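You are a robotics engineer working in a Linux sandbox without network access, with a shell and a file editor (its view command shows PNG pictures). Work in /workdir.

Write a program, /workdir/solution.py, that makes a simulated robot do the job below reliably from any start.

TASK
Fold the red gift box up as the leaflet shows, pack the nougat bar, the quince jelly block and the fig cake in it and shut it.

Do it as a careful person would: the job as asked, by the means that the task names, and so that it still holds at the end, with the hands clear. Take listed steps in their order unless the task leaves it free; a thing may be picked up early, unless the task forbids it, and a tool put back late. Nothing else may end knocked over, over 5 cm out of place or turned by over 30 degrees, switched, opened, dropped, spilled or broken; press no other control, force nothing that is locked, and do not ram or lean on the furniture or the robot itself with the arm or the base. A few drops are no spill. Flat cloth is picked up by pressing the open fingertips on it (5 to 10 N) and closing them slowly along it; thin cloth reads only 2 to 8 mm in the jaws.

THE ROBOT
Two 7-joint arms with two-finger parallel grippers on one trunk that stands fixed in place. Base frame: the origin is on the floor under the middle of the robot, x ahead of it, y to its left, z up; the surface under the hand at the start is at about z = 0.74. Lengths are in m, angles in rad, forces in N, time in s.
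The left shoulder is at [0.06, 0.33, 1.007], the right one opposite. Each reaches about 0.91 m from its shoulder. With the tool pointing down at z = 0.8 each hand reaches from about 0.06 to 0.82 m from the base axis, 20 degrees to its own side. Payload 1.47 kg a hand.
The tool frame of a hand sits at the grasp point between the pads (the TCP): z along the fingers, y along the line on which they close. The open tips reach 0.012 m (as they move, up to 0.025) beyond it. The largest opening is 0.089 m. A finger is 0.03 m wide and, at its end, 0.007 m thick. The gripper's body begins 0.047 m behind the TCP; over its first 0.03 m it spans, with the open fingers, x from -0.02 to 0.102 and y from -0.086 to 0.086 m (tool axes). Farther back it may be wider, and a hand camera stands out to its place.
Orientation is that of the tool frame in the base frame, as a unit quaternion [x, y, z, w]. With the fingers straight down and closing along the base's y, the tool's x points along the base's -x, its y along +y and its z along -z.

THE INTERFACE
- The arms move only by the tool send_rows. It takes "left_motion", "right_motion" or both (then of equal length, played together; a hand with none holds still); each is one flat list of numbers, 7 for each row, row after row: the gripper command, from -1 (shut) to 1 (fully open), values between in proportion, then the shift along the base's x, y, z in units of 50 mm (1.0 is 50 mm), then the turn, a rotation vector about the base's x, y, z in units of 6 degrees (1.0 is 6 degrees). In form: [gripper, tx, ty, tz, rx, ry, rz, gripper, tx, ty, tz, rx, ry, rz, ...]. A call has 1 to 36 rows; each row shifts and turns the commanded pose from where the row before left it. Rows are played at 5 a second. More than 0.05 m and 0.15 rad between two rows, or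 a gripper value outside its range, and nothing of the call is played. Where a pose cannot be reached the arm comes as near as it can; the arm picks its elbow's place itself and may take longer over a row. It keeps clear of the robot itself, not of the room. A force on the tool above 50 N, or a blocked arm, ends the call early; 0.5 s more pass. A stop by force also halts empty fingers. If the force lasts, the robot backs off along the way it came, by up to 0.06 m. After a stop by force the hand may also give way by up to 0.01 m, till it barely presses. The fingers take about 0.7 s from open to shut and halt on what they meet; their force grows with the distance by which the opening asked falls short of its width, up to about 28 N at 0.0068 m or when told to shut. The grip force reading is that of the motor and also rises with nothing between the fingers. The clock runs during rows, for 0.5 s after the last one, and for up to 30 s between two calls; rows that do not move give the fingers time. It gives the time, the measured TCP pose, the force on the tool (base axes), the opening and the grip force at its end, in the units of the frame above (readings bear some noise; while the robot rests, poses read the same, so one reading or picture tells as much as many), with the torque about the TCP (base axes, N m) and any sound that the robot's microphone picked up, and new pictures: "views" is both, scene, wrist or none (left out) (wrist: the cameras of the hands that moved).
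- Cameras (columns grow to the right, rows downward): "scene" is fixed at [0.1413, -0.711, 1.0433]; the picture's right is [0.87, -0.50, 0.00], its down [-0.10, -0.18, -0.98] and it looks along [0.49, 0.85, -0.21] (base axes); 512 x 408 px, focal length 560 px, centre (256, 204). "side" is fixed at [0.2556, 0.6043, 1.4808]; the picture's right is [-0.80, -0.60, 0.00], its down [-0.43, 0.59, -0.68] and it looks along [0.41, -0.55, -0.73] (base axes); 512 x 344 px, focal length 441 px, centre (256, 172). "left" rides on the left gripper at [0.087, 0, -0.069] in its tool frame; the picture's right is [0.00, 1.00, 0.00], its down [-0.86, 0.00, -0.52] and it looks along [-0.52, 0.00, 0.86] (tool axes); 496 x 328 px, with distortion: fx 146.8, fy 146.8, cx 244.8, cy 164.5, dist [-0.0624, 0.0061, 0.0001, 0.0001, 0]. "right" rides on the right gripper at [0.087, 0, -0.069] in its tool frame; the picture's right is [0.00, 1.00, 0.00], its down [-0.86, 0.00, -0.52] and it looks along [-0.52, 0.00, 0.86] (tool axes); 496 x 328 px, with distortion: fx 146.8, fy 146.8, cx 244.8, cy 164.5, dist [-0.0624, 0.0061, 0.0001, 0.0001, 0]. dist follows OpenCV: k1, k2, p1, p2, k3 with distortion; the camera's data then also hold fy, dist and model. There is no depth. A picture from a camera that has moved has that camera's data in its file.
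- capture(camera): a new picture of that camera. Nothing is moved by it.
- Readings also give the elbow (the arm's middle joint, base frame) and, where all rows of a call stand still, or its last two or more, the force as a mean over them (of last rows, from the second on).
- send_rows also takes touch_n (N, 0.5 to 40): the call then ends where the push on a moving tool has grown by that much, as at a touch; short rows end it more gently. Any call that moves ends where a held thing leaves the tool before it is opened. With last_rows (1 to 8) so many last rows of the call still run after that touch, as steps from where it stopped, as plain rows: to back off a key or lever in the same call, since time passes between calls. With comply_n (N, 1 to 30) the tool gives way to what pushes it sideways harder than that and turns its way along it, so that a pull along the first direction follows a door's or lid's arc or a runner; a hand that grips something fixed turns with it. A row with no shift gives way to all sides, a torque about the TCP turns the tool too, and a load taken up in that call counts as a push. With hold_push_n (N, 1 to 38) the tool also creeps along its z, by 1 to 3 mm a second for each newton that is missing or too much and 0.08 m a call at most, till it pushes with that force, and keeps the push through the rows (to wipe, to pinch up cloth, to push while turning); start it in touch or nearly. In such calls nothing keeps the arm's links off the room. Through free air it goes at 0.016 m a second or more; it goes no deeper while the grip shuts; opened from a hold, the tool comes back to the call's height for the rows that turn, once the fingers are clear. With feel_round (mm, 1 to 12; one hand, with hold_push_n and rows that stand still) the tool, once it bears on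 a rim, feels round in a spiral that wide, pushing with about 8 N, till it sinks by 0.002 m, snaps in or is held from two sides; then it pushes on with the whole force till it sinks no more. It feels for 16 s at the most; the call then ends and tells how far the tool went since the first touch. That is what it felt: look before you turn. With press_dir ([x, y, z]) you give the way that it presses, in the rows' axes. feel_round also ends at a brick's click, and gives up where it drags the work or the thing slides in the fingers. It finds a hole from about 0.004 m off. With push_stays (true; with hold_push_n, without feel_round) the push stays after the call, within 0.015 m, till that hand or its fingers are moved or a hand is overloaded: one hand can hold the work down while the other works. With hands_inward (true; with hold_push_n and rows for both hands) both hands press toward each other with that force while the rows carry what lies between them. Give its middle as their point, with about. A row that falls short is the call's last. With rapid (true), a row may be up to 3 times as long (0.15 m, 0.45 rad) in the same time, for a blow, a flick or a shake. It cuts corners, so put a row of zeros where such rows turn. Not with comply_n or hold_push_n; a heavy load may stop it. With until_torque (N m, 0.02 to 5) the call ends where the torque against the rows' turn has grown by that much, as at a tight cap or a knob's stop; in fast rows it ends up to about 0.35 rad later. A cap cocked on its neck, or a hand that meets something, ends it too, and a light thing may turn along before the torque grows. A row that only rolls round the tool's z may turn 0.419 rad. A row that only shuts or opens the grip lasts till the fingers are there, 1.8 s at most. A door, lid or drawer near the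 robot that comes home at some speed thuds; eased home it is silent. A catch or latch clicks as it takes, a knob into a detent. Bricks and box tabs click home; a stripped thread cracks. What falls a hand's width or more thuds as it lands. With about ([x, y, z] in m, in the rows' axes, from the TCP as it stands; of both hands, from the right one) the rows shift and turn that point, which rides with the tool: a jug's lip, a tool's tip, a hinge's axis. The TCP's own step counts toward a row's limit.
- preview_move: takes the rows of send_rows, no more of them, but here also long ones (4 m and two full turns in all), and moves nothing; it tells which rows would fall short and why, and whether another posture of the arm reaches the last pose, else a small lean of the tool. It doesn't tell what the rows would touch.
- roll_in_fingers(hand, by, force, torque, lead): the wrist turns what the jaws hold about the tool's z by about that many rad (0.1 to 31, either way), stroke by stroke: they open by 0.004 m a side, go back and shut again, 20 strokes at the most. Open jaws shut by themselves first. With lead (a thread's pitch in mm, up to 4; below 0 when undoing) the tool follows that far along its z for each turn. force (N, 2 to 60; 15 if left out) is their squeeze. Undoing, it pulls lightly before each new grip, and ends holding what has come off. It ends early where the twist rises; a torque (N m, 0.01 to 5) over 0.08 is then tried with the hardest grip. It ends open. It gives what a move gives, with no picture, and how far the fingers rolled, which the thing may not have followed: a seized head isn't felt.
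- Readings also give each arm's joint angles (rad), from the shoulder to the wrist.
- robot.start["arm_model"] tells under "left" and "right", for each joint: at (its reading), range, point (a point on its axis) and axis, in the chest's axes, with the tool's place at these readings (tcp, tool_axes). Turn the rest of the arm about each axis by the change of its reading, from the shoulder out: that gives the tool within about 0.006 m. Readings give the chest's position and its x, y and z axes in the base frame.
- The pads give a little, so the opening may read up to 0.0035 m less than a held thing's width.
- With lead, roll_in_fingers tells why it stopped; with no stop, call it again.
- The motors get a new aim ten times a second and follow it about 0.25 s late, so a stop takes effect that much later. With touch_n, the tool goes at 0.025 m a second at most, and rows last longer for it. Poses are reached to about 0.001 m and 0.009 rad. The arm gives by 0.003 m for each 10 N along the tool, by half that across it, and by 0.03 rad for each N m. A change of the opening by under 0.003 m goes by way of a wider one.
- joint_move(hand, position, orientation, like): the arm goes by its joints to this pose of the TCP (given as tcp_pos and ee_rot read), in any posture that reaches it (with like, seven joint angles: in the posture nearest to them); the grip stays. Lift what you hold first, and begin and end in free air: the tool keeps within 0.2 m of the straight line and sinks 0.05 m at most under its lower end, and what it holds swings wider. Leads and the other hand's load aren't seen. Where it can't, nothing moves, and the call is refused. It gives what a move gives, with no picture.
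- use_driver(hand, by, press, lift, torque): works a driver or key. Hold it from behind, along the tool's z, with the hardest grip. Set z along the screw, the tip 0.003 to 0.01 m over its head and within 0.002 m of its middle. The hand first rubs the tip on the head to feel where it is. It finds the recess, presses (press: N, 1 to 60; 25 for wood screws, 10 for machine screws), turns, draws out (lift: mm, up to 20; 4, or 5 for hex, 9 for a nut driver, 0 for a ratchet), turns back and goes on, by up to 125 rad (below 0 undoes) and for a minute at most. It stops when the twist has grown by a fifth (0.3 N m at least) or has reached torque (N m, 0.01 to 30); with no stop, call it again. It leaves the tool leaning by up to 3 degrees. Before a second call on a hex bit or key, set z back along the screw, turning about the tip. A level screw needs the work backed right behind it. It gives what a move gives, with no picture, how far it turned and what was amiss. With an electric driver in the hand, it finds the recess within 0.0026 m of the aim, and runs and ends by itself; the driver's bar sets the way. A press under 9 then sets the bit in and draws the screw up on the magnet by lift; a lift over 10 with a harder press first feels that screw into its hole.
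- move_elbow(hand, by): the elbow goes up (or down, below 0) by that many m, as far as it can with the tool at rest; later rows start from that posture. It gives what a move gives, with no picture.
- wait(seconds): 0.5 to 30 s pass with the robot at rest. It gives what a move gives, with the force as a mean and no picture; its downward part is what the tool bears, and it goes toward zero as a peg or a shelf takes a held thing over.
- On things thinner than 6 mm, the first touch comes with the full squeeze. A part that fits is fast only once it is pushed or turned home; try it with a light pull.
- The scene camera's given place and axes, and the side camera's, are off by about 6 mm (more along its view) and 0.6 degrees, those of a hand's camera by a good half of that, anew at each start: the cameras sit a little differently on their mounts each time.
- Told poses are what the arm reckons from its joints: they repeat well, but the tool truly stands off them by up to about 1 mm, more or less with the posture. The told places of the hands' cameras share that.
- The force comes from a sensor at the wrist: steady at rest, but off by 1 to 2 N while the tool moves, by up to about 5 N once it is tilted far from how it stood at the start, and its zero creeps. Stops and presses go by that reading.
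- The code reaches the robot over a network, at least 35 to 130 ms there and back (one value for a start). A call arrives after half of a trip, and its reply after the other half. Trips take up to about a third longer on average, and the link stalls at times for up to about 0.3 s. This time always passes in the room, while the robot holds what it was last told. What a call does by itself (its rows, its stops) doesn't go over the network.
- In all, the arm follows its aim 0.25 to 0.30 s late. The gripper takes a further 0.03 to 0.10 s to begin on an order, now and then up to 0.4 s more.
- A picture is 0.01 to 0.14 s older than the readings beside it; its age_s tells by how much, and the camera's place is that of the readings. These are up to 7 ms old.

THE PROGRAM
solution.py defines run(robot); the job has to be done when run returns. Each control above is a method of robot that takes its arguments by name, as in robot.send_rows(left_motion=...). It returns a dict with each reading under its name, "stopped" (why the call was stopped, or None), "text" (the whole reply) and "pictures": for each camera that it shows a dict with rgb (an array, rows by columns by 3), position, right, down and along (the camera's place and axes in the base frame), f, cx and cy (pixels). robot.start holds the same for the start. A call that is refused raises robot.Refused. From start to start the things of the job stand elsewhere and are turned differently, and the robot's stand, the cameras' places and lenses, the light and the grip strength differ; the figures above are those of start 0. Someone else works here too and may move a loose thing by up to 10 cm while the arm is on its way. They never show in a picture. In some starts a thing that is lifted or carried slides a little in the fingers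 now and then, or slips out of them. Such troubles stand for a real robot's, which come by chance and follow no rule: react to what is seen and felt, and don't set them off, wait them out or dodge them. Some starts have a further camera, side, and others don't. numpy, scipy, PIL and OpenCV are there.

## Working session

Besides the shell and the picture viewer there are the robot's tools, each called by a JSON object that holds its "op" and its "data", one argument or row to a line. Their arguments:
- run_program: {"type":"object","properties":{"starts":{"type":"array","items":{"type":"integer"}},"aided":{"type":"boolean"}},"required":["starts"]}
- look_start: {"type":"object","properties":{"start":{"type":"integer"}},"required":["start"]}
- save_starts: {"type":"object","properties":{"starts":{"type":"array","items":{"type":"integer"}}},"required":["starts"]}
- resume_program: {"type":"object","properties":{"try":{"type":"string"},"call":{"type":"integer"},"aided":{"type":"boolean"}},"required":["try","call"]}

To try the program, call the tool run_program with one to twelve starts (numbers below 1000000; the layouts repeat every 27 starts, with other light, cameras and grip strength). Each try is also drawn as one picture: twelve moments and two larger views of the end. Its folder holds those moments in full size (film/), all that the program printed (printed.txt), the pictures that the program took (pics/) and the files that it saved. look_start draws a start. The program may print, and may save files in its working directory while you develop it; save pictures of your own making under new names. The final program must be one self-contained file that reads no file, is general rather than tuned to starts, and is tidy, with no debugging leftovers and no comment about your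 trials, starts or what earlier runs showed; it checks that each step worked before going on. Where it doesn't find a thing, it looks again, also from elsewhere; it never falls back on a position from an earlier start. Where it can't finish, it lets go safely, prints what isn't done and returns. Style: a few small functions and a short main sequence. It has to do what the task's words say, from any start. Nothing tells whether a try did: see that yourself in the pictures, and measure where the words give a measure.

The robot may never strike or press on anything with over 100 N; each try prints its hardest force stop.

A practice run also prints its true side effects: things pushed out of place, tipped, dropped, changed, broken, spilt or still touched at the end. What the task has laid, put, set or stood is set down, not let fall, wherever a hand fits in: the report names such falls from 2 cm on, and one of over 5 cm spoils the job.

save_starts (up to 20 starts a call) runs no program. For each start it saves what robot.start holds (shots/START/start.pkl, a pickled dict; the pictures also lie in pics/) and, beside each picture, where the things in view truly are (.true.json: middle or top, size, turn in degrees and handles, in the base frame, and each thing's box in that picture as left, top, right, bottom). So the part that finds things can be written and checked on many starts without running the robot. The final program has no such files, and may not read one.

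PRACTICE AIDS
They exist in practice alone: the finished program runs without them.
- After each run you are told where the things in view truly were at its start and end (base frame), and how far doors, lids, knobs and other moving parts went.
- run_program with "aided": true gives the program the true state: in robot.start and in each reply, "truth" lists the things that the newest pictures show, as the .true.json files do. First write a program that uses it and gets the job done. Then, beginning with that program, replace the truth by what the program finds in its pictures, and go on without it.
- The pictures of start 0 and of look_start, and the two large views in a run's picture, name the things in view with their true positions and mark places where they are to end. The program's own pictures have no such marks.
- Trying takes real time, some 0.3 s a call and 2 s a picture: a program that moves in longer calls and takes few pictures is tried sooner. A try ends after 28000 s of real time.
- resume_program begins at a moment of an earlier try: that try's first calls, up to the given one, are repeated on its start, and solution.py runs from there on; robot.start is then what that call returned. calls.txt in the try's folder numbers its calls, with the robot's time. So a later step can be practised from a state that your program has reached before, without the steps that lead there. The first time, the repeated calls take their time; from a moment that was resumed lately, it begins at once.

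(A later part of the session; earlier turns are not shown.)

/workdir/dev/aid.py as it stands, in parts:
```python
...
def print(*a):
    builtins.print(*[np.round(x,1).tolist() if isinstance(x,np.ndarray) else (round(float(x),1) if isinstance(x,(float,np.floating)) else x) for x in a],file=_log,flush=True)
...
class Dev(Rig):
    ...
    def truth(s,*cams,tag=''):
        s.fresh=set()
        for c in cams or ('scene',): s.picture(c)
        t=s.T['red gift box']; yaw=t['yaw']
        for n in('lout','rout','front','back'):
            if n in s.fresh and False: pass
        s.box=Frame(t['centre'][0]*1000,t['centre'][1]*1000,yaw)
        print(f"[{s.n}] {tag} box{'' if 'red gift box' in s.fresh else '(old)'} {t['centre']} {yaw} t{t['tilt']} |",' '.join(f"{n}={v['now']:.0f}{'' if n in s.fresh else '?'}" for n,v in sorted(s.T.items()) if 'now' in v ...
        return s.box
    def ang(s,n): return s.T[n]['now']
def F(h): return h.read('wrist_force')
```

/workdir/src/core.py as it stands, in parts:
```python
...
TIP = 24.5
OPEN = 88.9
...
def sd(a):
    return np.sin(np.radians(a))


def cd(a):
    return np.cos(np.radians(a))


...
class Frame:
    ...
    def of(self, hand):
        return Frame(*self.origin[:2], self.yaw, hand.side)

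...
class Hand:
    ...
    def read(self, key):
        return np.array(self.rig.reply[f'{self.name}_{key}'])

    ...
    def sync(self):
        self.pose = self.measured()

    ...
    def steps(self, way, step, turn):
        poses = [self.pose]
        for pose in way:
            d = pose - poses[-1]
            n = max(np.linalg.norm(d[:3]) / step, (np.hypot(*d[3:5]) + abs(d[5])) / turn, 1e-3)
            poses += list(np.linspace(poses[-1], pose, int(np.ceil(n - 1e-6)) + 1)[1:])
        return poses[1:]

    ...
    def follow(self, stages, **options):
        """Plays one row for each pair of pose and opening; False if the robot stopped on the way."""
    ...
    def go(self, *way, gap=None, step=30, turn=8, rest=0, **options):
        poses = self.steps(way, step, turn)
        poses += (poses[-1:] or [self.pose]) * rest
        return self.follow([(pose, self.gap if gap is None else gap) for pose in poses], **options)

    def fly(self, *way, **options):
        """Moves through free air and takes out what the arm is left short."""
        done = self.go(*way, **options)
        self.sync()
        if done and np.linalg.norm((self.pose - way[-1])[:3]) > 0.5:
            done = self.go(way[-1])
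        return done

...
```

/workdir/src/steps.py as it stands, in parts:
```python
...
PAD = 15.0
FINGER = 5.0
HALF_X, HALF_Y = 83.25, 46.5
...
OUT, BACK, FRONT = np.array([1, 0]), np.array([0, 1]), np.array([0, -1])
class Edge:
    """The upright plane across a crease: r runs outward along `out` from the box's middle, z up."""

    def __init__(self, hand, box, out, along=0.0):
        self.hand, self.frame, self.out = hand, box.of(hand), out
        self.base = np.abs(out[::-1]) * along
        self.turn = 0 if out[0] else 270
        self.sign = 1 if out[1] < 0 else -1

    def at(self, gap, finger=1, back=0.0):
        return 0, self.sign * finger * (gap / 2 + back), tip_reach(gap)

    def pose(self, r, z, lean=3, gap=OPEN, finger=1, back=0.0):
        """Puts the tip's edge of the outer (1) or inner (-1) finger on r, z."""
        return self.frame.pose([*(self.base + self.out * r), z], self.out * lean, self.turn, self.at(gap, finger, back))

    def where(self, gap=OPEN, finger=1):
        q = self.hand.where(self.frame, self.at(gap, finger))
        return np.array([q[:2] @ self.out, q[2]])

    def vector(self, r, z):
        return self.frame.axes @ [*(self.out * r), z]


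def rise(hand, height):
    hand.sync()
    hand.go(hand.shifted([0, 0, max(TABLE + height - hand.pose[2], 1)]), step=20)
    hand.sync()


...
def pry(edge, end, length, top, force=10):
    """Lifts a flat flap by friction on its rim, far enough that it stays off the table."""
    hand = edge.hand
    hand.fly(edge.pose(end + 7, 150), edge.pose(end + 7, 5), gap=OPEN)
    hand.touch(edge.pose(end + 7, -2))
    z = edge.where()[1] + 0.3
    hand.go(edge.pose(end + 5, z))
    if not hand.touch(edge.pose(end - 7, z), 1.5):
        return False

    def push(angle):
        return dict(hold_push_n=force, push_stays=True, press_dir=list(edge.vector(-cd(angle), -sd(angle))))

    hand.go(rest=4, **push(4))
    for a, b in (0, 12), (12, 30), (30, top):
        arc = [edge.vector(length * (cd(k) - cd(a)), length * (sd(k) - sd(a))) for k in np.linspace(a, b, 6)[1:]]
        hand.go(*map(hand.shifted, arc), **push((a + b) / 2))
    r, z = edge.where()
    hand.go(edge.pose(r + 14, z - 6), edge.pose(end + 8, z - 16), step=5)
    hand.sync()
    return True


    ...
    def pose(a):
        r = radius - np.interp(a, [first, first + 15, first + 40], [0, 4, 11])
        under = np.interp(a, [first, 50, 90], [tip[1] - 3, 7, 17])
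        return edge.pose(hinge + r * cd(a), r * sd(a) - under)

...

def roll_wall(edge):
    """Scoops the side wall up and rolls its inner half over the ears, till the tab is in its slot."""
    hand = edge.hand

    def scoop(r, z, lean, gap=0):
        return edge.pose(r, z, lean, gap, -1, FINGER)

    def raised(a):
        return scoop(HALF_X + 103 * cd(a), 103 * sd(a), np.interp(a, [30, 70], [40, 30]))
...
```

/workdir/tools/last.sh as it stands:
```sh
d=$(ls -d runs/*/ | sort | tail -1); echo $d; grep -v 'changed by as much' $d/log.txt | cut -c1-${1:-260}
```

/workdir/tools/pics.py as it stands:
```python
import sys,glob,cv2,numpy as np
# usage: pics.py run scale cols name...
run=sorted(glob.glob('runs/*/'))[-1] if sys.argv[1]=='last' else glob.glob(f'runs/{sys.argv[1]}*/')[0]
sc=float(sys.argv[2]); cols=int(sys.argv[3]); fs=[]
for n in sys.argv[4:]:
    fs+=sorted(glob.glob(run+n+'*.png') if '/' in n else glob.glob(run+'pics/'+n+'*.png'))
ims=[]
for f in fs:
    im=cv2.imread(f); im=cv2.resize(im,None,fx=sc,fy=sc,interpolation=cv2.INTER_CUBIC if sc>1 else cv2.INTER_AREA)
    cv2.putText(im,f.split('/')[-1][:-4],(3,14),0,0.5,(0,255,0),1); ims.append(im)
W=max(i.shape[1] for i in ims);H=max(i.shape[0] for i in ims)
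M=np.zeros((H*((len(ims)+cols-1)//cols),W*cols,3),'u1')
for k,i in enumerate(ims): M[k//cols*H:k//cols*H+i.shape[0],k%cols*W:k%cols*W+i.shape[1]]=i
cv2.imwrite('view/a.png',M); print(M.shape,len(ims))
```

{"op": "resume_program", "data": {
  "try": "021_start9",
  "call": 149,
  "aided": true
}}

```text
start 9: the program ran to its end; ended at 286 s after 25 calls; force stops 0; side effects: gift box is still touched; picture: runs/024_start9/film.png
truly, at the start (base frame, m): red gift box middle [0.486, 0.082, 0.741], turned -84.0 degrees; nougat bar middle [0.393, -0.123, 0.748], turned 56.0 degrees; red gift box inside top [0.49, 0.082, 0.743], turned -84.0 degrees; quince jelly block middle [0.729, -0.168, 0.748], turned -45.0 degrees; fig cake middle [0.667, 0.328, 0.748], turned -143.0 degrees; cross head middle [0.525, 0.445, 0.753], turned 135.0 degrees; red gift box left inner wall middle [0.466, 0.265, 0.741], turned to -0.0 degrees (shut 90.0, open 0.0); red gift box left wall top middle [0.469, 0.231, 0.741], turned to -0.0 degrees (shut 90.0, open 0.0); red gift box left back ear middle [0.551, 0.19, 0.741], turned to 0.0 degrees (shut 90.0, open 0.0); red gift box left outer wall middle [0.473, 0.196, 0.741], turned to -0.0 degrees (shut 90.0, open 0.0); red gift box left lid wing middle [0.628, 0.193, 0.741], turned to 0.0 degrees (shut 90.0, open 0.0); cross head middle [0.605, 0.51, 0.753], turned 110.0 degrees; bell cover middle [0.695, 0.44, 0.752], turned 90.0 degrees; finial nut middle [0.5, 0.53, 0.756], turned 90.0 degrees; red gift box right front ear middle [0.421, -0.026, 0.741], turned to -0.0 degrees (shut 90.0, open 0.0); red gift box left front ear middle [0.399, 0.173, 0.741], turned to -0.0 degrees (shut 90.0, open 0.0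)
truly, at the end (base frame, m): red gift box middle [0.488, 0.081, 0.741], turned -85.0 degrees; nougat bar middle [0.393, -0.123, 0.748], turned 56.0 degrees; red gift box inside top [0.492, 0.081, 0.743], turned -85.0 degrees; quince jelly block middle [0.729, -0.168, 0.748], turned -45.0 degrees; fig cake middle [0.667, 0.328, 0.748], turned -143.0 degrees; red gift box front wall middle [0.433, 0.076, 0.772], turned to 74.7 degrees (shut 90.0, open 0.0); red gift box back wall middle [0.54, 0.086, 0.773], turned to 78.7 degrees (shut 90.0, open 0.0); red gift box left inner wall middle [0.479, 0.176, 0.81], turned to 70.5 degrees (shut 90.0, open 0.0); red gift box right front ear middle [0.443, -0.024, 0.77], turned to -1.0 degrees (shut 90.0, open 0.0); red gift box left lid wing middle [0.542, 0.181, 0.847], turned to -1.3 degrees (shut 90.0, open 0.0); red gift box right outer wall middle [0.498, -0.034, 0.742], turned to 0.2 degrees (shut 90.0, open 0.0); red gift box right back ear middle [0.549, -0.014, 0.771], turned to -0.7 degrees (shut 90.0, open 0.0); red gift box left wall top middle [0.476, 0.204, 0.794], turned to 34.4 degrees (shut 90.0, open 0.0); red gift box lid middle [0.551, 0.087, 0.848], turned to 5.7 degrees (shut 90.0, open 0.0); red gift box tuck flap middle [0.551, 0.087, 0.92], turned to 14.2 degrees (shut 90.0, open 0.0); red gift box right wall top middle [0.502, -0.068, 0.742], turned to 1.0 degrees (shut 90.0, open 0.0)
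truly, parts that move: red gift box left inner wall turns from 90 (shut) to 0 (open) degrees: -0 at the start, -0 to 123.7 on the way, 70.5 at the end; red gift box left wall top turns from 90 (shut) to 0 (open) degrees: -0 at the start, -0 to 61.6 on the way, 34.4 at the end; red gift box left back ear turns from 90 (shut) to 0 (open) degrees: 0 at the start, 0 to 90 on the way, 89.5 at the end; red gift box left outer wall turns from 90 (shut) to 0 (open) degrees: -0 at the start, -0 to 90.5 on the way, 90 at the end; red gift box left lid wing turns from 90 (shut) to 0 (open) degrees: 0 at the start, -1.3 to 0 on the way, -1.3 at the end; red gift box right front ear turns from 90 (shut) to 0 (open) degrees: -0 at the start, -1 to -0 on the way, -1 at the end; red gift box left front ear turns from 90 (shut) to 0 (open) degrees: -0 at the start, -0 to 90.1 on the way, 89.5 at the end; red gift box front wall turns from 90 (shut) to 0 (open) degrees: 74.7 at the start, 74.7 to 74.7 on the way, 74.7 at the end
```

```bash
cd /workdir; sh tools/last.sh | sed 's/box \[[^|]*|//'
```

```text
runs/024_start9/
[2]   back=79 front=75 lbe=90 lfe=90 lin=123 lout=90 ltop=55 lwing=-1 rfe=-1
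0 [0.5, -3.6, 1.0] 11.1 2.1 [80.6, -5.7, 21.6]
[4]   back=79 front=75 lbe=90 lfe=90 lin=121 lout=90 ltop=58 lwing=-1 rfe=-1
1 [0.0, -3.3, 1.6] 11.1 1.3 [80.8, -5.5, 18.6]
[6]   back=79 front=75 lbe=90 lfe=90 lin=120 lout=90 ltop=59 lwing=-1 rfe=-1
2 [-0.2, -2.3, 0.5] 10.8 0.7 [80.6, -5.6, 15.3]
[8]   back=79 front=75 lbe=90 lfe=90 lin=120 lout=90 ltop=60 lwing=-1 rfe=-1
3 [0.7, -2.6, 1.2] 10.8 1.1 [80.8, -5.6, 12.8]
[10]   back=79 front=75 lbe=90 lfe=90 lin=120 lout=90 ltop=60 lwing=-1 rfe=-1
4 [0.5, -1.9, 0.5] 10.8 0.1 [80.3, -5.6, 9.4]
[12]   back=79 front=75 lbe=90 lfe=90 lin=120 lout=90 ltop=60 lwing=-1 rfe=-1
7 [0.7, -3.5, -0.3] 9.6 5.1 [79.9, -6.0, 8.1]
[14]   back=79 front=75 lbe=90 lfe=90 lin=120 lout=90 ltop=60 lwing=-1 rfe=-1
0 [-0.4, -2.7, 3.4] 9.6 4.7 [79.9, -6.0, 8.1]
[16]   back=79 front=75 lbe=90 lfe=90 lin=119 lout=90 ltop=60 lwing=-1 rfe=-1
1 [-0.8, -2.7, 5.3] 9.6 5.2 [79.7, -5.4, 6.3]
[18]   back=79 front=75 lbe=90 lfe=90 lin=119 lout=90 ltop=61 lwing=-1 rfe=-1
2 [0.0, -3.0, 5.5] 9.6 5.7 [79.9, -5.3, 4.9]
[20]   back=79 front=75 lbe=90 lfe=90 lin=118 lout=90 ltop=62 lwing=-1 rfe=-1
open [-0.1, -1.0, -0.1] 23.7 0.1 [79.6, -5.6, 4.0]
[22]   back=79 front=75 lbe=90 lfe=90 lin=117 lout=90 ltop=55 lwing=-1 rfe=-1
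[25]   back=79 front=75 lbe=90? lfe=90? lid=6 lin=70 lout=90? ltop=34 lwing=-1 rfe=-1 rtop=1 tuck=14
```

```bash
cd /workdir; python3 - <<'E'
s=open('src/steps.py').read()
i=s.index("def roll_wall")
s=s[:i]+'''ROLL = [(92, 81, 30, 33), (70, 78, 30, 33), (62, 71, 30, 33), (57.5, 62, 30, 33), (54, 52, 20, 34), (53, 39, 12, 34)]
CLINCH = [(55, 32, 9, 31), (58, 28, 7, 27.5), (61.5, 26, 5, 24), (65, 24, 4, 20.5), (68.5, 23, 2, 17), (72, 23, 1, 13.5), (75, 23, 0, 10)]


def roll_wall(edge):
    """Scoops the side wall up and rolls its inner half over the ears, till the tab is in its slot."""
    hand = edge.hand

    def scoop(r, z, lean=40, gap=0):
        return edge.pose(r, z, lean, gap, -1, FINGER)

    def raised(a, gap=0):
        return scoop(HALF_X + 108 * cd(a), 108 * sd(a), np.interp(a, [30, 70], [40, 30]), gap)

    def inner(r, z, lean, gap):
        return edge.pose(r, z, lean, gap, -1)

    hand.fly(scoop(228, 60), scoop(224, 10), gap=0)
    hand.go(scoop(194, 10), *map(raised, range(15, 61, 15)), step=6)
    hand.follow([(raised(60 + gap / 2, gap), gap) for gap in (6, 12, 19, 26, 33)])
    yield 'scooped'
    for k in ROLL:
        hand.go(inner(*k), gap=k[3], step=4)
        yield k
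    hand.follow([(inner(*k), k[3]) for k in CLINCH[:4]])
    yield 'near'
    hand.follow([(inner(*k), k[3]) for k in CLINCH[4:]])
    yield 'home'
    hand.go(gap=5, rest=3)
    yield 'pinched'
    hand.go(gap=24, rest=2)
    rise(hand, 150)
'''
open('src/steps.py','w').write(s)
E
sed -n 110,118p runs/021*/calls.txt | tr '\n' ';'
sed -i 's/^cat \(.*\)$/cat \1/' tools/last.sh; cat tools/last.sh
cat > solution.py <<'E'
import sys; sys.path.insert(0,'/workdir/dev')
from aid import *
from steps import *
def run(robot):
    r=Dev(robot); w=r.left; h=w.other
    w.pose[5]=276; w.sync(); h.pose[5]=-84; h.sync()
    box=r.truth('left','scene')
    rise(w,150)
    e=Edge(w,box,OUT,-5)
    print(pry(e,216,66,50)); r.truth('left')
    rise(w,70)
    for tag in roll_wall(e):
        print(tag,F(w),w.read('finger_gap')*1000,w.read('grasp_force')); r.truth('left')
    r.truth('left','scene','side')
E
```

```text
110 208.5 s capture;111 221.0 s wait;112 221.8 s send_rows;113 224.3 s send_rows;114 225.5 s send_rows;115 225.5 s capture;116 225.5 s capture;117 227.1 s send_rows;118 232.5 s send_rows;d=$(ls -d runs/*/ | sort | tail -1); echo $d; grep -v 'changed by as much' $d/log.txt | cut -c1-${1:-260}
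```

```bash
cd /workdir; python3 - <<'E'
s=open('dev/aid.py').read()
i=s.index("        print(f\"[{s.n}] {tag} box"); j=s.index("        return s.box")
s=s[:i]+'''        cur={n:round(v['now']) for n,v in sorted(s.T.items()) if 'now' in v}; cur['box']=(*[round(c*1000) for c in t['centre']],round(yaw),round(t['tilt']))
        old=getattr(s,'shown',{}); s.shown=cur
        print(f"   [{s.n}] {tag}",' '.join(f"{n}={v}" for n,v in cur.items() if v!=old.get(n,0)))
'''+s[j:]
open('dev/aid.py','w').write(s)
E
```

```text
(no output)
```

{"op": "resume_program", "data": {
  "try": "021_start9",
  "call": 116,
  "aided": true
}}

```text
start 9: the program ran to its end; ended at 282 s after 45 calls; force stops 0; side effects: gift box is still touched; picture: runs/025_start9/film.png
truly, at the start (base frame, m): red gift box middle [0.486, 0.082, 0.741], turned -84.0 degrees; nougat bar middle [0.393, -0.123, 0.748], turned 56.0 degrees; red gift box inside top [0.49, 0.082, 0.743], turned -84.0 degrees; quince jelly block middle [0.729, -0.168, 0.748], turned -45.0 degrees; fig cake middle [0.667, 0.328, 0.748], turned -143.0 degrees; cross head middle [0.525, 0.445, 0.753], turned 135.0 degrees; red gift box left inner wall middle [0.466, 0.265, 0.741], turned to -0.0 degrees (shut 90.0, open 0.0); red gift box left wall top middle [0.469, 0.231, 0.741], turned to -0.0 degrees (shut 90.0, open 0.0); red gift box left back ear middle [0.551, 0.19, 0.741], turned to 0.0 degrees (shut 90.0, open 0.0); red gift box left outer wall middle [0.473, 0.196, 0.741], turned to -0.0 degrees (shut 90.0, open 0.0); red gift box left lid wing middle [0.628, 0.193, 0.741], turned to 0.0 degrees (shut 90.0, open 0.0); cross head middle [0.605, 0.51, 0.753], turned 110.0 degrees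; bell cover middle [0.695, 0.44, 0.752], turned 90.0 degrees; finial nut middle [0.5, 0.53, 0.756], turned 90.0 degrees; red gift box right front ear middle [0.421, -0.026, 0.741], turned to -0.0 degrees (shut 90.0, open 0.0); red gift box left front ear middle [0.399, 0.173, 0.741], turned to -0.0 degrees (shut 90.0, open 0.0)
truly, at the end (base frame, m): red gift box middle [0.489, 0.079, 0.741], turned -85.0 degrees; nougat bar middle [0.393, -0.123, 0.748], turned 56.0 degrees; red gift box inside top [0.493, 0.08, 0.743], turned -85.0 degrees; quince jelly block middle [0.729, -0.168, 0.748], turned -45.0 degrees; fig cake middle [0.667, 0.328, 0.748], turned -143.0 degrees; red gift box front wall middle [0.434, 0.075, 0.772], turned to 74.6 degrees (shut 90.0, open 0.0); red gift box left inner wall middle [0.481, 0.177, 0.812], turned to 72.1 degrees (shut 90.0, open 0.0); red gift box back wall middle [0.542, 0.084, 0.772], turned to 78.1 degrees (shut 90.0, open 0.0); red gift box right front ear middle [0.443, -0.025, 0.77], turned to -1.0 degrees (shut 90.0, open 0.0); red gift box right outer wall middle [0.499, -0.035, 0.742], turned to 0.1 degrees (shut 90.0, open 0.0); red gift box left lid wing middle [0.546, 0.179, 0.847], turned to -1.3 degrees (shut 90.0, open 0.0); red gift box right back ear middle [0.55, -0.016, 0.771], turned to -0.7 degrees (shut 90.0, open 0.0); red gift box left wall top middle [0.479, 0.203, 0.794], turned to 27.8 degrees (shut 90.0, open 0.0); red gift box left front ear middle [0.448, 0.156, 0.776], turned to 89.1 degrees (shut 90.0, open 0.0); red gift box lid middle [0.553, 0.085, 0.848], turned to 5.9 degrees (shut 90.0, open 0.0); red gift box left outer wall middle [0.48, 0.183, 0.766], turned to 50.5 degrees (shut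 90.0, open 0.0)
truly, parts that move: red gift box left inner wall turns from 90 (shut) to 0 (open) degrees: -0 at the start, -0 to 135.9 on the way, 72.1 at the end; red gift box left wall top turns from 90 (shut) to 0 (open) degrees: -0 at the start, -0.1 to 52.1 on the way, 27.8 at the end; red gift box left back ear turns from 90 (shut) to 0 (open) degrees: 0 at the start, -0.8 to 165.3 on the way, 80.3 at the end; red gift box left outer wall turns from 90 (shut) to 0 (open) degrees: -0 at the start, -0.1 to 90.5 on the way, 50.5 at the end; red gift box left lid wing turns from 90 (shut) to 0 (open) degrees: 0 at the start, -1.5 to 0 on the way, -1.3 at the end; red gift box right front ear turns from 90 (shut) to 0 (open) degrees: -0 at the start, -1.1 to -0 on the way, -1 at the end; red gift box left front ear turns from 90 (shut) to 0 (open) degrees: -0 at the start, -1.1 to 160.1 on the way, 89.1 at the end; red gift box right wall top turns from 90 (shut) to 0 (open) degrees: 1.4 at the start, 1 to 1.4 on the way, 1 at the end
```

```bash
cd /workdir; sh tools/last.sh
```

```text
runs/025_start9/
   [2]  back=79 front=75 lid=6 rbe=-1 rfe=-1 rtop=1 box=(487, 81, 741, -85, 0)
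True
   [14]  lbe=94 lfe=95 lin=18 lwing=-1 box=(488, 81, 741, -85, 0)
scooped [0.7, 0.8, 0.2] 32.4 0.0
   [20]  back=78 lin=48 lout=48 ltop=12 box=(489, 76, 741, -86, 0)
(92, 81, 30, 33) [-0.3, 0.5, 0.5] 32.4 0.0
   [22]  lin=86 lout=43 ltop=13
(70, 78, 30, 33) [-2.1, 4.1, 6.6] 32.7 0.5
   [24]  lbe=98 lin=104 lout=55 box=(490, 76, 741, -86, 0)
(62, 71, 30, 33) [-0.8, 1.4, 5.4] 34.8 1.1
   [26]  lbe=94 lin=91 lout=76 ltop=9
(57.5, 62, 30, 33) [0.5, 0.5, 5.2] 36.0 1.5
   [28]  lin=104 lout=82 ltop=10
(54, 52, 20, 34) [-0.5, -1.8, 12.0] 37.5 2.1
   [30]  lbe=103 lin=111 lout=87
(53, 39, 12, 34) [1.1, -0.8, 6.2] 37.5 2.2
   [32]  lbe=90 lfe=90 lin=136 lout=90 ltop=11
near [0.2, -5.8, 8.8] 30.0 13.3
   [34]  lin=126 ltop=42
home [3.2, -10.2, 4.6] 30.0 13.2
   [36]  lin=124 ltop=47 box=(490, 77, 741, -85, 0)
pinched [1.5, -7.3, 5.9] 30.0 13.4
   [38]  lin=122 ltop=52 box=(489, 77, 741, -85, 0)
  STOP 39 stopped in row 1 (left hand): the held thing left the tool; the commanded pose is now the measured o [0.5, -1.4, 0.3] [-0.6, -3.8, 30.2]
  STOP 41 stopped in row 3 (left hand): the held thing left the tool; the commanded pose is now the measured o [3.4, -13.8, 18.8] [0.4, -1.4, 29.1]
   [45]  lbe=80 lfe=89 lin=72 lout=70 ltop=28 box=(489, 79, 741, -85, 0)
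```

```bash
cd /workdir; python3 tools/pics.py 025 0.9 3 $(ls runs/025*/pics | grep left.png | sed 's/.png//' | sed -n '3p;4p;5p;7p;9p;10p')
```

```text
(590, 1338, 3) 6
```

View /workdir/view/a.png

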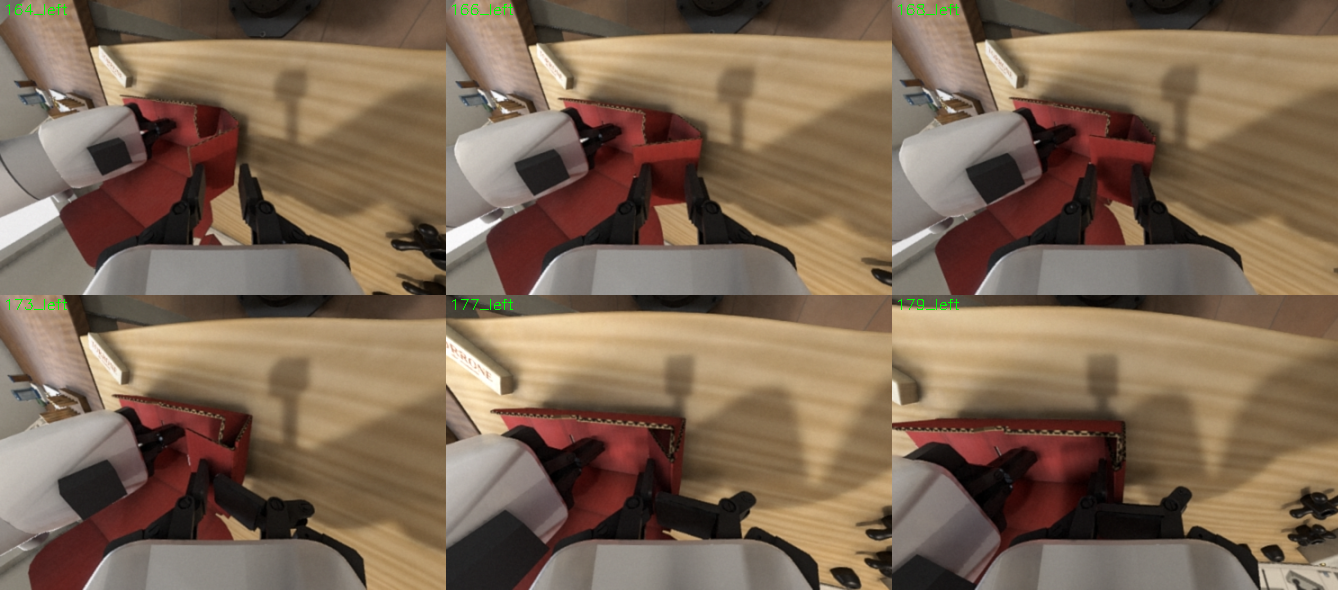

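```bash
cd /workdir
python3 - <<'E'
s=open('src/steps.py').read()
s=s.replace('''def rise(hand''','''class Blade(Edge):
    """The same plane, worked with the flat side of the shut fingers."""
    gap = 0

    def pose(self, r, z, lean=0):
        return self.frame.pose([*(self.base + self.out * r), z], self.out * lean, 270, self.at())

    def at(self, *_):
        return -PAD, 0, TIP


def rise(hand''',1)
s=s.replace('''outward along `out` from the box's middle, z up."""
''','''outward along `out` from the box's middle, z up."""
    gap = OPEN
''')
s=s.replace("edge.pose(end + 7, 5), gap=OPEN)","edge.pose(end + 7, 5), gap=edge.gap)")
i=s.index("ROLL = ")
s=s[:i]+'''def raise_wall(blade):
    """Swings the side wall up against the ears and irons the narrow top flat, so that both its creases will fold."""
    hand = blade.hand

    def arc(radius, a, lean=0, under=0):
        return blade.pose(HALF_X + radius * cd(a), radius * sd(a) - under, lean)

    hand.go(blade.pose(222, 4), blade.pose(210, 4), step=8)
    hand.go(*[arc(np.interp(a, [10, 40, 100], [127, 122, 112]), a, 0, np.interp(a, [10, 60, 100], [16, 12, 0]))
              for a in range(10, 101, 10)], step=8)
    yield 'raised'
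    hand.go(arc(112, 70, 10), arc(112, 45, 25), arc(105, 35, 32), arc(79, 36, 32), step=15)
    yield 'released'
    hand.go(*[arc(79, a, (88 - a) * 0.6) for a in range(40, 89, 8)], step=5)
    yield 'up'
    for k in (78, 77), (72, 73), (67, 69), (66, 61):
        hand.go(blade.pose(*k), step=2)
        yield k
    hand.go(blade.pose(68, 75), blade.pose(110, 100), blade.pose(150, 120), blade.pose(160, 160), step=12)


ROLL = [(150, 80, 30, 60), (62, 76, 30, 60), (38, 66, 30, 60)]
CLINCH = [(39, 58, 27, 56), (40, 52, 24, 53), (42, 46, 20, 49), (44.5, 41, 17, 45), (47, 37, 14, 41.5), (50, 34, 12, 38),
          (53, 31, 10, 34.5), (56, 28.5, 8, 31), (59, 26.5, 6, 27.5), (62, 25, 5, 24), (65, 24, 4, 20.5),
          (68.5, 23, 2, 17), (72, 23, 1, 13.5), (75, 23, 0, 10)]


def roll_wall(edge):
    """Rolls the inner half of the side wall over the ears, till the tab is in its slot."""
    hand = edge.hand

    def inner(r, z, lean, gap):
        return edge.pose(r, z, lean, gap, -1)

    hand.fly(inner(170, 150, 30, 60), inner(*ROLL[0]), gap=60)
    for k in ROLL[1:]:
        hand.go(inner(*k), step=5)
        yield k
    for a, b in (0, 6), (6, 11), (11, 14):
        hand.follow([(inner(*k), k[3]) for k in CLINCH[a:b]])
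        yield CLINCH[b - 1]
    hand.go(gap=5, rest=3)
    yield 'pinched'
    hand.go(gap=24, rest=2)
    rise(hand, 150)
'''
open('src/steps.py','w').write(s)
E
cat > solution.py <<'E'
import sys; sys.path.insert(0,'/workdir/dev')
from aid import *
from steps import *
def run(robot):
    r=Dev(robot); w=r.left; h=w.other
    w.pose[5]=276; w.sync(); h.pose[5]=-84; h.sync()
    box=r.truth('left','scene')
    rise(w,150)
    b=Blade(w,box,OUT,-5)
    print(pry(b,216,66,52)); r.truth('left','scene')
    for tag in raise_wall(b):
        print(tag,F(w)); r.truth('left','scene')
    box=r.truth('left','scene')
    for tag in roll_wall(Edge(w,box,OUT,-5)):
        print(tag,F(w),w.read('finger_gap')*1000,w.read('grasp_force')); r.truth('left')
    r.truth('left','scene','side')
E
```

```text
(no output)
```

{"op": "resume_program", "data": {
  "try": "021_start9",
  "call": 116,
  "aided": true
}}

```text
start 9: the program ran to its end; ended at 301 s after 60 calls; force stops 0; side effects: gift box is still touched; picture: runs/026_start9/film.png
truly, at the start (base frame, m): red gift box middle [0.486, 0.082, 0.741], turned -84.0 degrees; nougat bar middle [0.393, -0.123, 0.748], turned 56.0 degrees; red gift box inside top [0.49, 0.082, 0.743], turned -84.0 degrees; quince jelly block middle [0.729, -0.168, 0.748], turned -45.0 degrees; fig cake middle [0.667, 0.328, 0.748], turned -143.0 degrees; cross head middle [0.525, 0.445, 0.753], turned 135.0 degrees; red gift box left inner wall middle [0.466, 0.265, 0.741], turned to -0.0 degrees (shut 90.0, open 0.0); red gift box left wall top middle [0.469, 0.231, 0.741], turned to -0.0 degrees (shut 90.0, open 0.0); red gift box left back ear middle [0.551, 0.19, 0.741], turned to 0.0 degrees (shut 90.0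, open 0.0); red gift box left outer wall middle [0.473, 0.196, 0.741], turned to -0.0 degrees (shut 90.0, open 0.0); red gift box left lid wing middle [0.628, 0.193, 0.741], turned to 0.0 degrees (shut 90.0, open 0.0); cross head middle [0.605, 0.51, 0.753], turned 110.0 degrees; bell cover middle [0.695, 0.44, 0.752], turned 90.0 degrees; finial nut middle [0.5, 0.53, 0.756], turned 90.0 degrees; red gift box right front ear middle [0.421, -0.026, 0.741], turned to -0.0 degrees (shut 90.0, open 0.0); red gift box left front ear middle [0.399, 0.173, 0.741], turned to -0.0 degrees (shut 90.0, open 0.0)
truly, at the end (base frame, m): red gift box middle [0.488, 0.081, 0.741], turned -85.0 degrees; nougat bar middle [0.393, -0.123, 0.748], turned 56.0 degrees; red gift box inside top [0.492, 0.081, 0.743], turned -85.0 degrees; quince jelly block middle [0.729, -0.168, 0.748], turned -45.0 degrees; fig cake middle [0.667, 0.328, 0.748], turned -143.0 degrees; red gift box front wall middle [0.432, 0.076, 0.771], turned to 72.4 degrees (shut 90.0, open 0.0); red gift box back wall middle [0.543, 0.086, 0.772], turned to 74.0 degrees (shut 90.0, open 0.0); red gift box right front ear middle [0.442, -0.024, 0.77], turned to -1.0 degrees (shut 90.0, open 0.0); red gift box right outer wall middle [0.499, -0.034, 0.742], turned to 0.2 degrees (shut 90.0, open 0.0); red gift box left wall top middle [0.48, 0.161, 0.806], turned to 69.6 degrees (shut 90.0, open 0.0); red gift box right back ear middle [0.552, -0.014, 0.77], turned to -0.7 degrees (shut 90.0, open 0.0); red gift box left lid wing middle [0.551, 0.182, 0.845], turned to -1.3 degrees (shut 90.0, open 0.0); red gift box left inner wall middle [0.481, 0.157, 0.776], turned to 109.0 degrees (shut 90.0, open 0.0);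 red gift box right wall top middle [0.502, -0.068, 0.742], turned to 1.0 degrees (shut 90.0, open 0.0); red gift box lid middle [0.559, 0.088, 0.846], turned to 5.7 degrees (shut 90.0, open 0.0); red gift box left outer wall middle [0.48, 0.164, 0.773], turned to 89.7 degrees (shut 90.0, open 0.0)
truly, parts that move: red gift box left inner wall turns from 90 (shut) to 0 (open) degrees: -0 at the start, -0 to 110.4 on the way, 109 at the end; red gift box left wall top turns from 90 (shut) to 0 (open) degrees: -0 at the start, -0 to 90.4 on the way, 69.6 at the end; red gift box left back ear turns from 90 (shut) to 0 (open) degrees: 0 at the start, 0 to 132.2 on the way, 89.4 at the end; red gift box left outer wall turns from 90 (shut) to 0 (open) degrees: -0 at the start, -0.1 to 97.2 on the way, 89.7 at the end; red gift box left lid wing turns from 90 (shut) to 0 (open) degrees: 0 at the start, -1.3 to 0 on the way, -1.3 at the end; red gift box right front ear turns from 90 (shut) to 0 (open) degrees: -0 at the start, -1 to -0 on the way, -1 at the end; red gift box left front ear turns from 90 (shut) to 0 (open) degrees: -0 at the start, -0 to 120 on the way, 89.3 at the end; red gift box front wall turns from 90 (shut) to 0 (open) degrees: 74.9 at the start, 72.4 to 74.9 on the way, 72.4 at the end
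```

```bash
cd /workdir; sh tools/last.sh
```

```text
runs/026_start9/
   [2]  back=79 front=75 lid=6 rbe=-1 rfe=-1 rtop=1 box=(487, 81, 741, -85, 0)
True
   [15]  lbe=94 lfe=95 lin=20 box=(488, 81, 741, -85, 0)
raised [0.4, 0.3, 0.7]
   [19]  lin=39 lout=80 ltop=9 lwing=-1 tuck=14
released [0.0, -0.5, -0.2]
   [22]  lin=22 lout=37 ltop=1
up [-0.5, 0.3, 0.5]
   [25]  lout=86
(78, 77) [0.3, 1.2, 0.9]
   [28]  lbe=98 lfe=96 lin=23 lout=92 ltop=4
(72, 73) [-0.8, 2.2, 5.0]
   [31]  back=78 lbe=120 lfe=109 lin=31 lout=95 ltop=10
(67, 69) [-2.2, 1.3, 7.6]
   [34]  back=77 front=74 lbe=132 lfe=120 lin=38 lout=97 ltop=19
(66, 61) [-3.4, -1.0, 10.6]
   [37]  back=75 front=72 lbe=119 lfe=112 lin=28 lout=96 ltop=62
   [40]  lbe=94 lfe=95 lin=23
(62, 76, 30, 60) [0.8, -0.1, 0.8] 60.3 0.2
   [45]  lbe=97 lfe=96 lin=27 lout=92 ltop=40
(38, 66, 30, 60) [0.2, 0.2, 1.1] 60.3 0.8
   [47]  lbe=101 lfe=99 lin=37 lout=93 ltop=54
(50, 34, 12, 38) [-0.1, -2.1, 0.4] 38.1 0.9
   [49]  back=74 lbe=89 lfe=94 lin=49 lout=90 ltop=90
(65, 24, 4, 20.5) [0.4, -1.6, 1.2] 21.3 2.5
   [51]  lfe=89 lin=74 lout=89
(75, 23, 0, 10) [1.0, -3.3, 3.8] 14.7 14.1
   [53]  lin=101 ltop=73
pinched [-0.7, -0.3, 5.2] 9.6 16.7
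   [55]  lin=110 lout=90 ltop=70
   [60]  lin=109
```

```bash
cd /workdir; tail -4 runs/026*/calls.txt; cat > solution.py <<'E'
import sys; sys.path.insert(0,'/workdir/dev')
from aid import *
from steps import *
def run(robot):
    r=Dev(robot); w=r.left; h=w.other
    w.pose[5]=186; w.sync(); h.pose[5]=-84; h.sync()
    box=r.truth('left','scene'); f=box.of(w)
    w.fly(f.pose([79,-5,76]),gap=0)
    for z in(67,64,61,58):
        w.go(f.pose([79,-5,z]),step=1); print(z,F(w),w.where(f)); r.truth('left','scene')
    print(r.reply['text'][:100],list(r.reply.keys()))
    rise(w,150); rise(h,150); r.truth('left','scene','side','right')
E
```

```text
173 300.9 s send_rows
174 300.9 s capture
175 301.0 s capture
176 301.0 s capture
```

{"op": "resume_program", "data": {
  "try": "026_start9",
  "call": 173,
  "aided": true
}}

```text
start 9: the program ran to its end; ended at 313 s after 22 calls; force stops 0; side effects: none; picture: runs/027_start9/film.png
truly, at the start (base frame, m): red gift box middle [0.486, 0.082, 0.741], turned -84.0 degrees; nougat bar middle [0.393, -0.123, 0.748], turned 56.0 degrees; red gift box inside top [0.49, 0.082, 0.743], turned -84.0 degrees; quince jelly block middle [0.729, -0.168, 0.748], turned -45.0 degrees; fig cake middle [0.667, 0.328, 0.748], turned -143.0 degrees; cross head middle [0.525, 0.445, 0.753], turned 135.0 degrees; red gift box left inner wall middle [0.466, 0.265, 0.741], turned to -0.0 degrees (shut 90.0, open 0.0); red gift box left wall top middle [0.469, 0.231, 0.741], turned to -0.0 degrees (shut 90.0, open 0.0); red gift box left back ear middle [0.551, 0.19, 0.741], turned to 0.0 degrees (shut 90.0, open 0.0); red gift box left outer wall middle [0.473, 0.196, 0.741], turned to -0.0 degrees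 (shut 90.0, open 0.0); red gift box left lid wing middle [0.628, 0.193, 0.741], turned to 0.0 degrees (shut 90.0, open 0.0); cross head middle [0.605, 0.51, 0.753], turned 110.0 degrees; bell cover middle [0.695, 0.44, 0.752], turned 90.0 degrees; finial nut middle [0.5, 0.53, 0.756], turned 90.0 degrees; red gift box right front ear middle [0.421, -0.026, 0.741], turned to -0.0 degrees (shut 90.0, open 0.0); red gift box left front ear middle [0.399, 0.173, 0.741], turned to -0.0 degrees (shut 90.0, open 0.0)
truly, at the end (base frame, m): red gift box middle [0.485, 0.079, 0.741], turned -85.0 degrees; nougat bar middle [0.393, -0.123, 0.748], turned 56.0 degrees; red gift box inside top [0.489, 0.079, 0.743], turned -85.0 degrees; quince jelly block middle [0.729, -0.168, 0.748], turned -45.0 degrees; fig cake middle [0.667, 0.328, 0.748], turned -143.0 degrees; red gift box left inner wall middle [0.477, 0.169, 0.806], turned to 64.6 degrees (shut 90.0, open 0.0); red gift box left lid wing middle [0.549, 0.18, 0.845], turned to -1.3 degrees (shut 90.0, open 0.0); red gift box left wall top middle [0.475, 0.199, 0.795], turned to 47.8 degrees (shut 90.0, open 0.0); red gift box lid middle [0.557, 0.085, 0.846], turned to 5.8 degrees (shut 90.0, open 0.0); red gift box right lid wing middle [0.566, -0.009, 0.845], turned to -0.0 degrees (shut 90.0, open 0.0); red gift box tuck flap middle [0.564, 0.086, 0.918], turned to 14.2 degrees (shut 90.0, open 0.0); red gift box left front ear middle [0.442, 0.156, 0.776], turned to 88.7 degrees (shut 90.0, open 0.0); red gift box left back ear middle [0.514, 0.163, 0.776], turned to 86.4 degrees (shut 90.0, open 0.0); red gift box left outer wall middle [0.476, 0.181, 0.767], turned to 52.9 degrees (shut 90.0, open 0.0);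 red gift box front wall middle [0.43, 0.074, 0.771], turned to 72.4 degrees (shut 90.0, open 0.0); red gift box back wall middle [0.541, 0.084, 0.772], turned to 73.8 degrees (shut 90.0, open 0.0)
truly, parts that move: red gift box left inner wall turns from 90 (shut) to 0 (open) degrees: -0 at the start, -0 to 110.4 on the way, 64.6 at the end; red gift box left wall top turns from 90 (shut) to 0 (open) degrees: -0 at the start, -0 to 90.4 on the way, 47.8 at the end; red gift box left back ear turns from 90 (shut) to 0 (open) degrees: 0 at the start, 0 to 132.2 on the way, 86.4 at the end; red gift box left outer wall turns from 90 (shut) to 0 (open) degrees: -0 at the start, -0.1 to 97.2 on the way, 52.9 at the end; red gift box left lid wing turns from 90 (shut) to 0 (open) degrees: 0 at the start, -1.3 to 0 on the way, -1.3 at the end; red gift box right front ear turns from 90 (shut) to 0 (open) degrees: -0 at the start, -1 to -0 on the way, -0.9 at the end; red gift box left front ear turns from 90 (shut) to 0 (open) degrees: -0 at the start, -0 to 120 on the way, 88.7 at the end; red gift box front wall turns from 90 (shut) to 0 (open) degrees: 74.9 at the start, 72.4 to 74.9 on the way, 72.4 at the end
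```

```bash
cd /workdir; sh tools/last.sh 900; python3 tools/pics.py last 1 2 $(ls runs/027*/pics | grep png | sed 's/.png//' | tail -4)
```

```text
runs/027_start9/
   [2]  back=74 front=72 lid=6 lin=109 lout=90 ltop=70 lwing=-1 rbe=-1 rfe=-1 rtop=1 box=(488, 81, 741, -85, 0)
67 [0.6, -0.2, 1.7] [79.2, -3.5, 68.0]
   [7]  lbe=89 lfe=89
64 [-1.1, 1.0, 7.6] [79.1, -3.9, 67.7]
   [10]  
61 [-3.4, 2.7, 14.9] [77.8, -4.0, 67.6]
   [13]  lbe=91 lfe=91 lin=110 lout=91 ltop=68
58 [-6.9, 3.6, 22.6] [77.8, -3.9, 67.5]
   [16]  
t: 309.9
left_tcp_pos: [0.4773, 0.1582, 0.832]
left_ee_rot: [-0.04, 0.999, 0.0, 0.001]
left_wrist_fo ['stopped', 'text', 't', 'left_tcp_pos', 'left_ee_rot', 'left_wrist_force', 'left_ft_torque', 'left_finger_gap', 'left_grasp_force', 'left_joint angles', 'left_elbow', 'right_tcp_pos', 'right_ee_rot', 'right_wrist_force', 'right_still pressing with', 'right_ft_torque', 'right_finger_gap', 'right_grasp_force', 'right_joint angles', 'right_elbow', "left joints allow a turn about the tool's z of", 'chest position', 'chest axes', 'truth', 'pictures']
   [22]  lbe=86 lfe=89 lin=65 lout=53 ltop=48 tuck=14 box=(485, 79, 741, -85, 0)
(816, 1024, 3) 4
```

View /workdir/view/a.png

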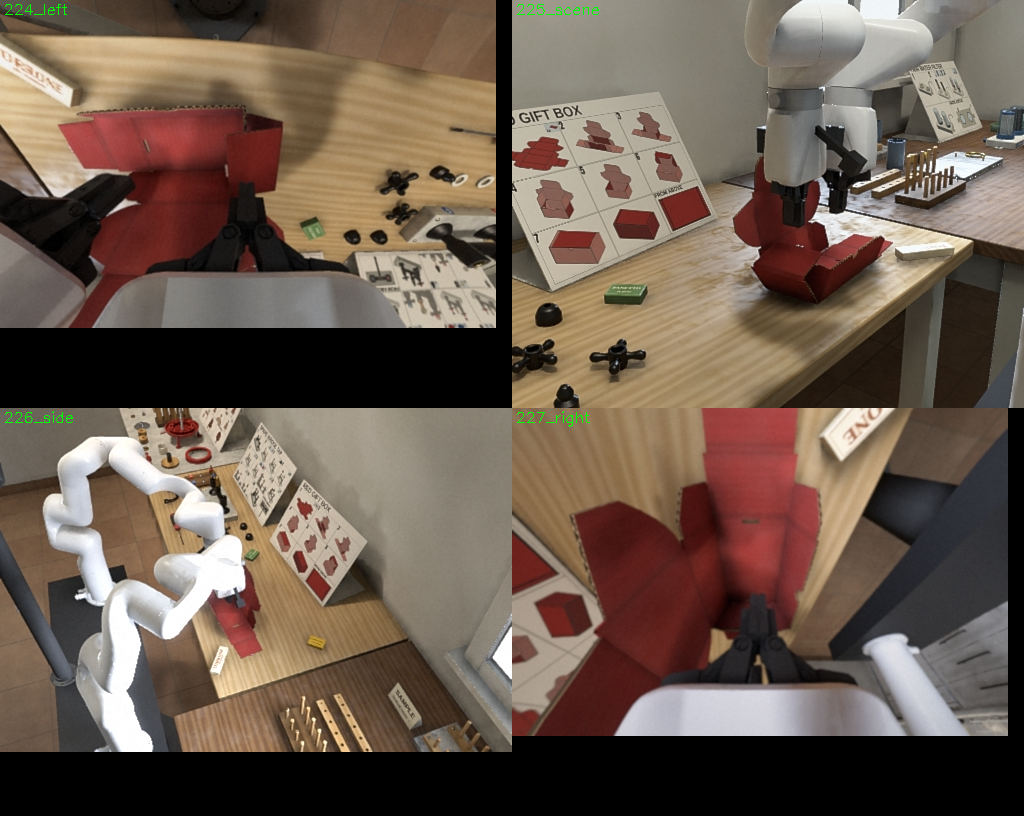

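```bash
cd /workdir; sed -n 160,173p runs/026*/calls.txt | tr '\n' ';'; python3 - <<'E'
s=open('dev/aid.py').read()
s=s.replace("cur={n:round(v['now']) for","cur={n:round(v['now'],getattr(s,'digits',None)) for")
open('dev/aid.py','w').write(s)
E
cat > solution.py <<'E'
import sys; sys.path.insert(0,'/workdir/dev')
from aid import *
from steps import *
def run(robot):
    r=Dev(robot); w=r.left; h=w.other; r.digits=1
    w.pose[5]=186; w.sync(); h.pose[5]=-84; h.sync()
    box=r.truth('left','scene'); e=Edge(w,box,OUT,-5)
    def show(tag): print(tag,F(w),w.read('finger_gap')*1000,w.read('grasp_force'),e.where(20.5,-1)); r.truth('left')
    w.gap=20.5
    for x in(66,69,71,73,75,77,79):
        w.go(e.pose(x,14,0,20.5,-1),step=1); show(x)
    w.go(e.pose(70,14,0,20.5,-1),step=1); show('back')
    rise(w,150); r.truth('left','scene')
E
```

```text
160 289.1 s send_rows;161 289.2 s capture;162 291.0 s send_rows;163 291.0 s capture;164 292.8 s send_rows;165 292.8 s capture;166 294.4 s send_rows;167 294.4 s capture;168 295.6 s send_rows;169 295.7 s capture;170 297.1 s send_rows;171 297.1 s capture;172 299.1 s send_rows;173 300.9 s send_rows;
```

{"op": "resume_program", "data": {
  "try": "026_start9",
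  "call": 166,
  "aided": true
}}

```text
start 9: the program ran to its end; ended at 309 s after 22 calls; force stops 0; side effects: gift box is still touched; picture: runs/028_start9/film.png
truly, at the start (base frame, m): red gift box middle [0.486, 0.082, 0.741], turned -84.0 degrees; nougat bar middle [0.393, -0.123, 0.748], turned 56.0 degrees; red gift box inside top [0.49, 0.082, 0.743], turned -84.0 degrees; quince jelly block middle [0.729, -0.168, 0.748], turned -45.0 degrees; fig cake middle [0.667, 0.328, 0.748], turned -143.0 degrees; cross head middle [0.525, 0.445, 0.753], turned 135.0 degrees; red gift box left inner wall middle [0.466, 0.265, 0.741], turned to -0.0 degrees (shut 90.0, open 0.0); red gift box left wall top middle [0.469, 0.231, 0.741], turned to -0.0 degrees (shut 90.0, open 0.0); red gift box left back ear middle [0.551, 0.19, 0.741], turned to 0.0 degrees (shut 90.0, open 0.0); red gift box left outer wall middle [0.473, 0.196, 0.741], turned to -0.0 degrees (shut 90.0, open 0.0); red gift box left lid wing middle [0.628, 0.193, 0.741], turned to 0.0 degrees (shut 90.0, open 0.0); cross head middle [0.605, 0.51, 0.753], turned 110.0 degrees; bell cover middle [0.695, 0.44, 0.752], turned 90.0 degrees; finial nut middle [0.5, 0.53, 0.756], turned 90.0 degrees; red gift box right front ear middle [0.421, -0.026, 0.741], turned to -0.0 degrees (shut 90.0, open 0.0); red gift box left front ear middle [0.399, 0.173, 0.741], turned to -0.0 degrees (shut 90.0, open 0.0)
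truly, at the end (base frame, m): red gift box middle [0.488, 0.081, 0.741], turned -85.0 degrees; nougat bar middle [0.393, -0.123, 0.748], turned 56.0 degrees; red gift box inside top [0.492, 0.082, 0.743], turned -85.0 degrees; quince jelly block middle [0.729, -0.168, 0.748], turned -45.0 degrees; fig cake middle [0.667, 0.328, 0.748], turned -143.0 degrees; red gift box front wall middle [0.432, 0.076, 0.771], turned to 72.4 degrees (shut 90.0, open 0.0); red gift box back wall middle [0.543, 0.086, 0.772], turned to 74.0 degrees (shut 90.0, open 0.0); red gift box right front ear middle [0.441, -0.024, 0.77], turned to -0.9 degrees (shut 90.0, open 0.0); red gift box right outer wall middle [0.498, -0.033, 0.742], turned to 0.2 degrees (shut 90.0, open 0.0); red gift box left wall top middle [0.48, 0.162, 0.806], turned to 71.5 degrees (shut 90.0, open 0.0); red gift box right back ear middle [0.552, -0.013, 0.77], turned to -0.7 degrees (shut 90.0, open 0.0); red gift box left lid wing middle [0.551, 0.182, 0.845], turned to -1.3 degrees (shut 90.0, open 0.0); red gift box left inner wall middle [0.481, 0.155, 0.776], turned to 102.8 degrees (shut 90.0, open 0.0); red gift box right wall top middle [0.502, -0.068, 0.742], turned to 1.0 degrees (shut 90.0, open 0.0); red gift box lid middle [0.559, 0.088, 0.846], turned to 5.7 degrees (shut 90.0, open 0.0); red gift box left outer wall middle [0.48, 0.165, 0.773], turned to 89.3 degrees (shut 90.0, open 0.0)
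truly, parts that move: red gift box left inner wall turns from 90 (shut) to 0 (open) degrees: -0 at the start, -0 to 102.8 on the way, 102.8 at the end; red gift box left wall top turns from 90 (shut) to 0 (open) degrees: -0 at the start, -0 to 90.4 on the way, 71.5 at the end; red gift box left back ear turns from 90 (shut) to 0 (open) degrees: 0 at the start, 0 to 132.2 on the way, 89.1 at the end; red gift box left outer wall turns from 90 (shut) to 0 (open) degrees: -0 at the start, -0.1 to 97.2 on the way, 89.3 at the end; red gift box left lid wing turns from 90 (shut) to 0 (open) degrees: 0 at the start, -1.3 to 0 on the way, -1.3 at the end; red gift box right front ear turns from 90 (shut) to 0 (open) degrees: -0 at the start, -1 to -0 on the way, -0.9 at the end; red gift box left front ear turns from 90 (shut) to 0 (open) degrees: -0 at the start, -0 to 120 on the way, 89.1 at the end; red gift box front wall turns from 90 (shut) to 0 (open) degrees: 74.9 at the start, 72.4 to 74.9 on the way, 72.4 at the end
```

```bash
cd /workdir; sh tools/last.sh 300; python3 tools/pics.py last 1 2 $(ls runs/028*/pics | grep png | sed 's/.png//' | tail -3 | head -2)
```

```text
runs/028_start9/
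   [2]  back=74.0 front=72.4 lbe=89.0 lfe=89.0 lin=73.6 lout=88.9 ltop=90.4 lwing=-1.3 rbe=-0.7 rfe=-1.0 rout=0.2 box=(488, 81, 741, -85, 0)
66 [-0.6, -3.4, 9.7] 22.8 7.4 [63.4, 17.6]
   [4]  lin=74.1 ltop=90.1
69 [1.5, -7.6, 8.2] 22.5 6.5 [63.5, 17.6]
   [6]  lin=74.6 lout=88.8 ltop=89.8
71 [3.2, -10.6, 6.2] 22.5 6.3 [63.7, 17.6]
   [8]  lin=75.1 ltop=89.4
  STOP 9 stopped in row 2 (left hand): the held thing left the tool; the commanded pose is now the measured o [1.8, -1.3, 0.3] [-0.5, -0.3, 29.3]
73 [1.7, -11.0, 5.6] 21.6 5.2 [65.9, 18.0]
   [11]  lbe=88.9 lin=84.9 lout=88.9 ltop=82.6 rfe=-0.9
75 [2.5, -11.8, 4.9] 21.9 6.0 [67.2, 17.8]
   [13]  lin=89.7 ltop=79.4
77 [2.5, -11.7, 4.7] 21.9 5.6 [69.5, 18.0]
   [15]  lbe=89.0 lin=96.0 lout=89.1 ltop=75.4
79 [2.6, -11.7, 4.4] 21.9 5.8 [71.1, 18.0]
   [17]  lbe=89.1 lfe=89.1 lin=100.6 lout=89.2 ltop=72.8
back [1.0, -1.7, 0.4] 20.1 0.6 [69.8, 14.5]
   [19]  lin=101.6 lout=89.3 ltop=72.2
   [22]  lid=5.7 lin=102.8 ltop=71.5 rtop=1.0
(328, 992, 3) 2
```

```bash
cd /workdir; sed -i 's/for x in(66,69,71,73,75,77,79):/for x in(66,79,81,82,83,84,85,86,88):/' solution.py
```

```text
(no output)
```

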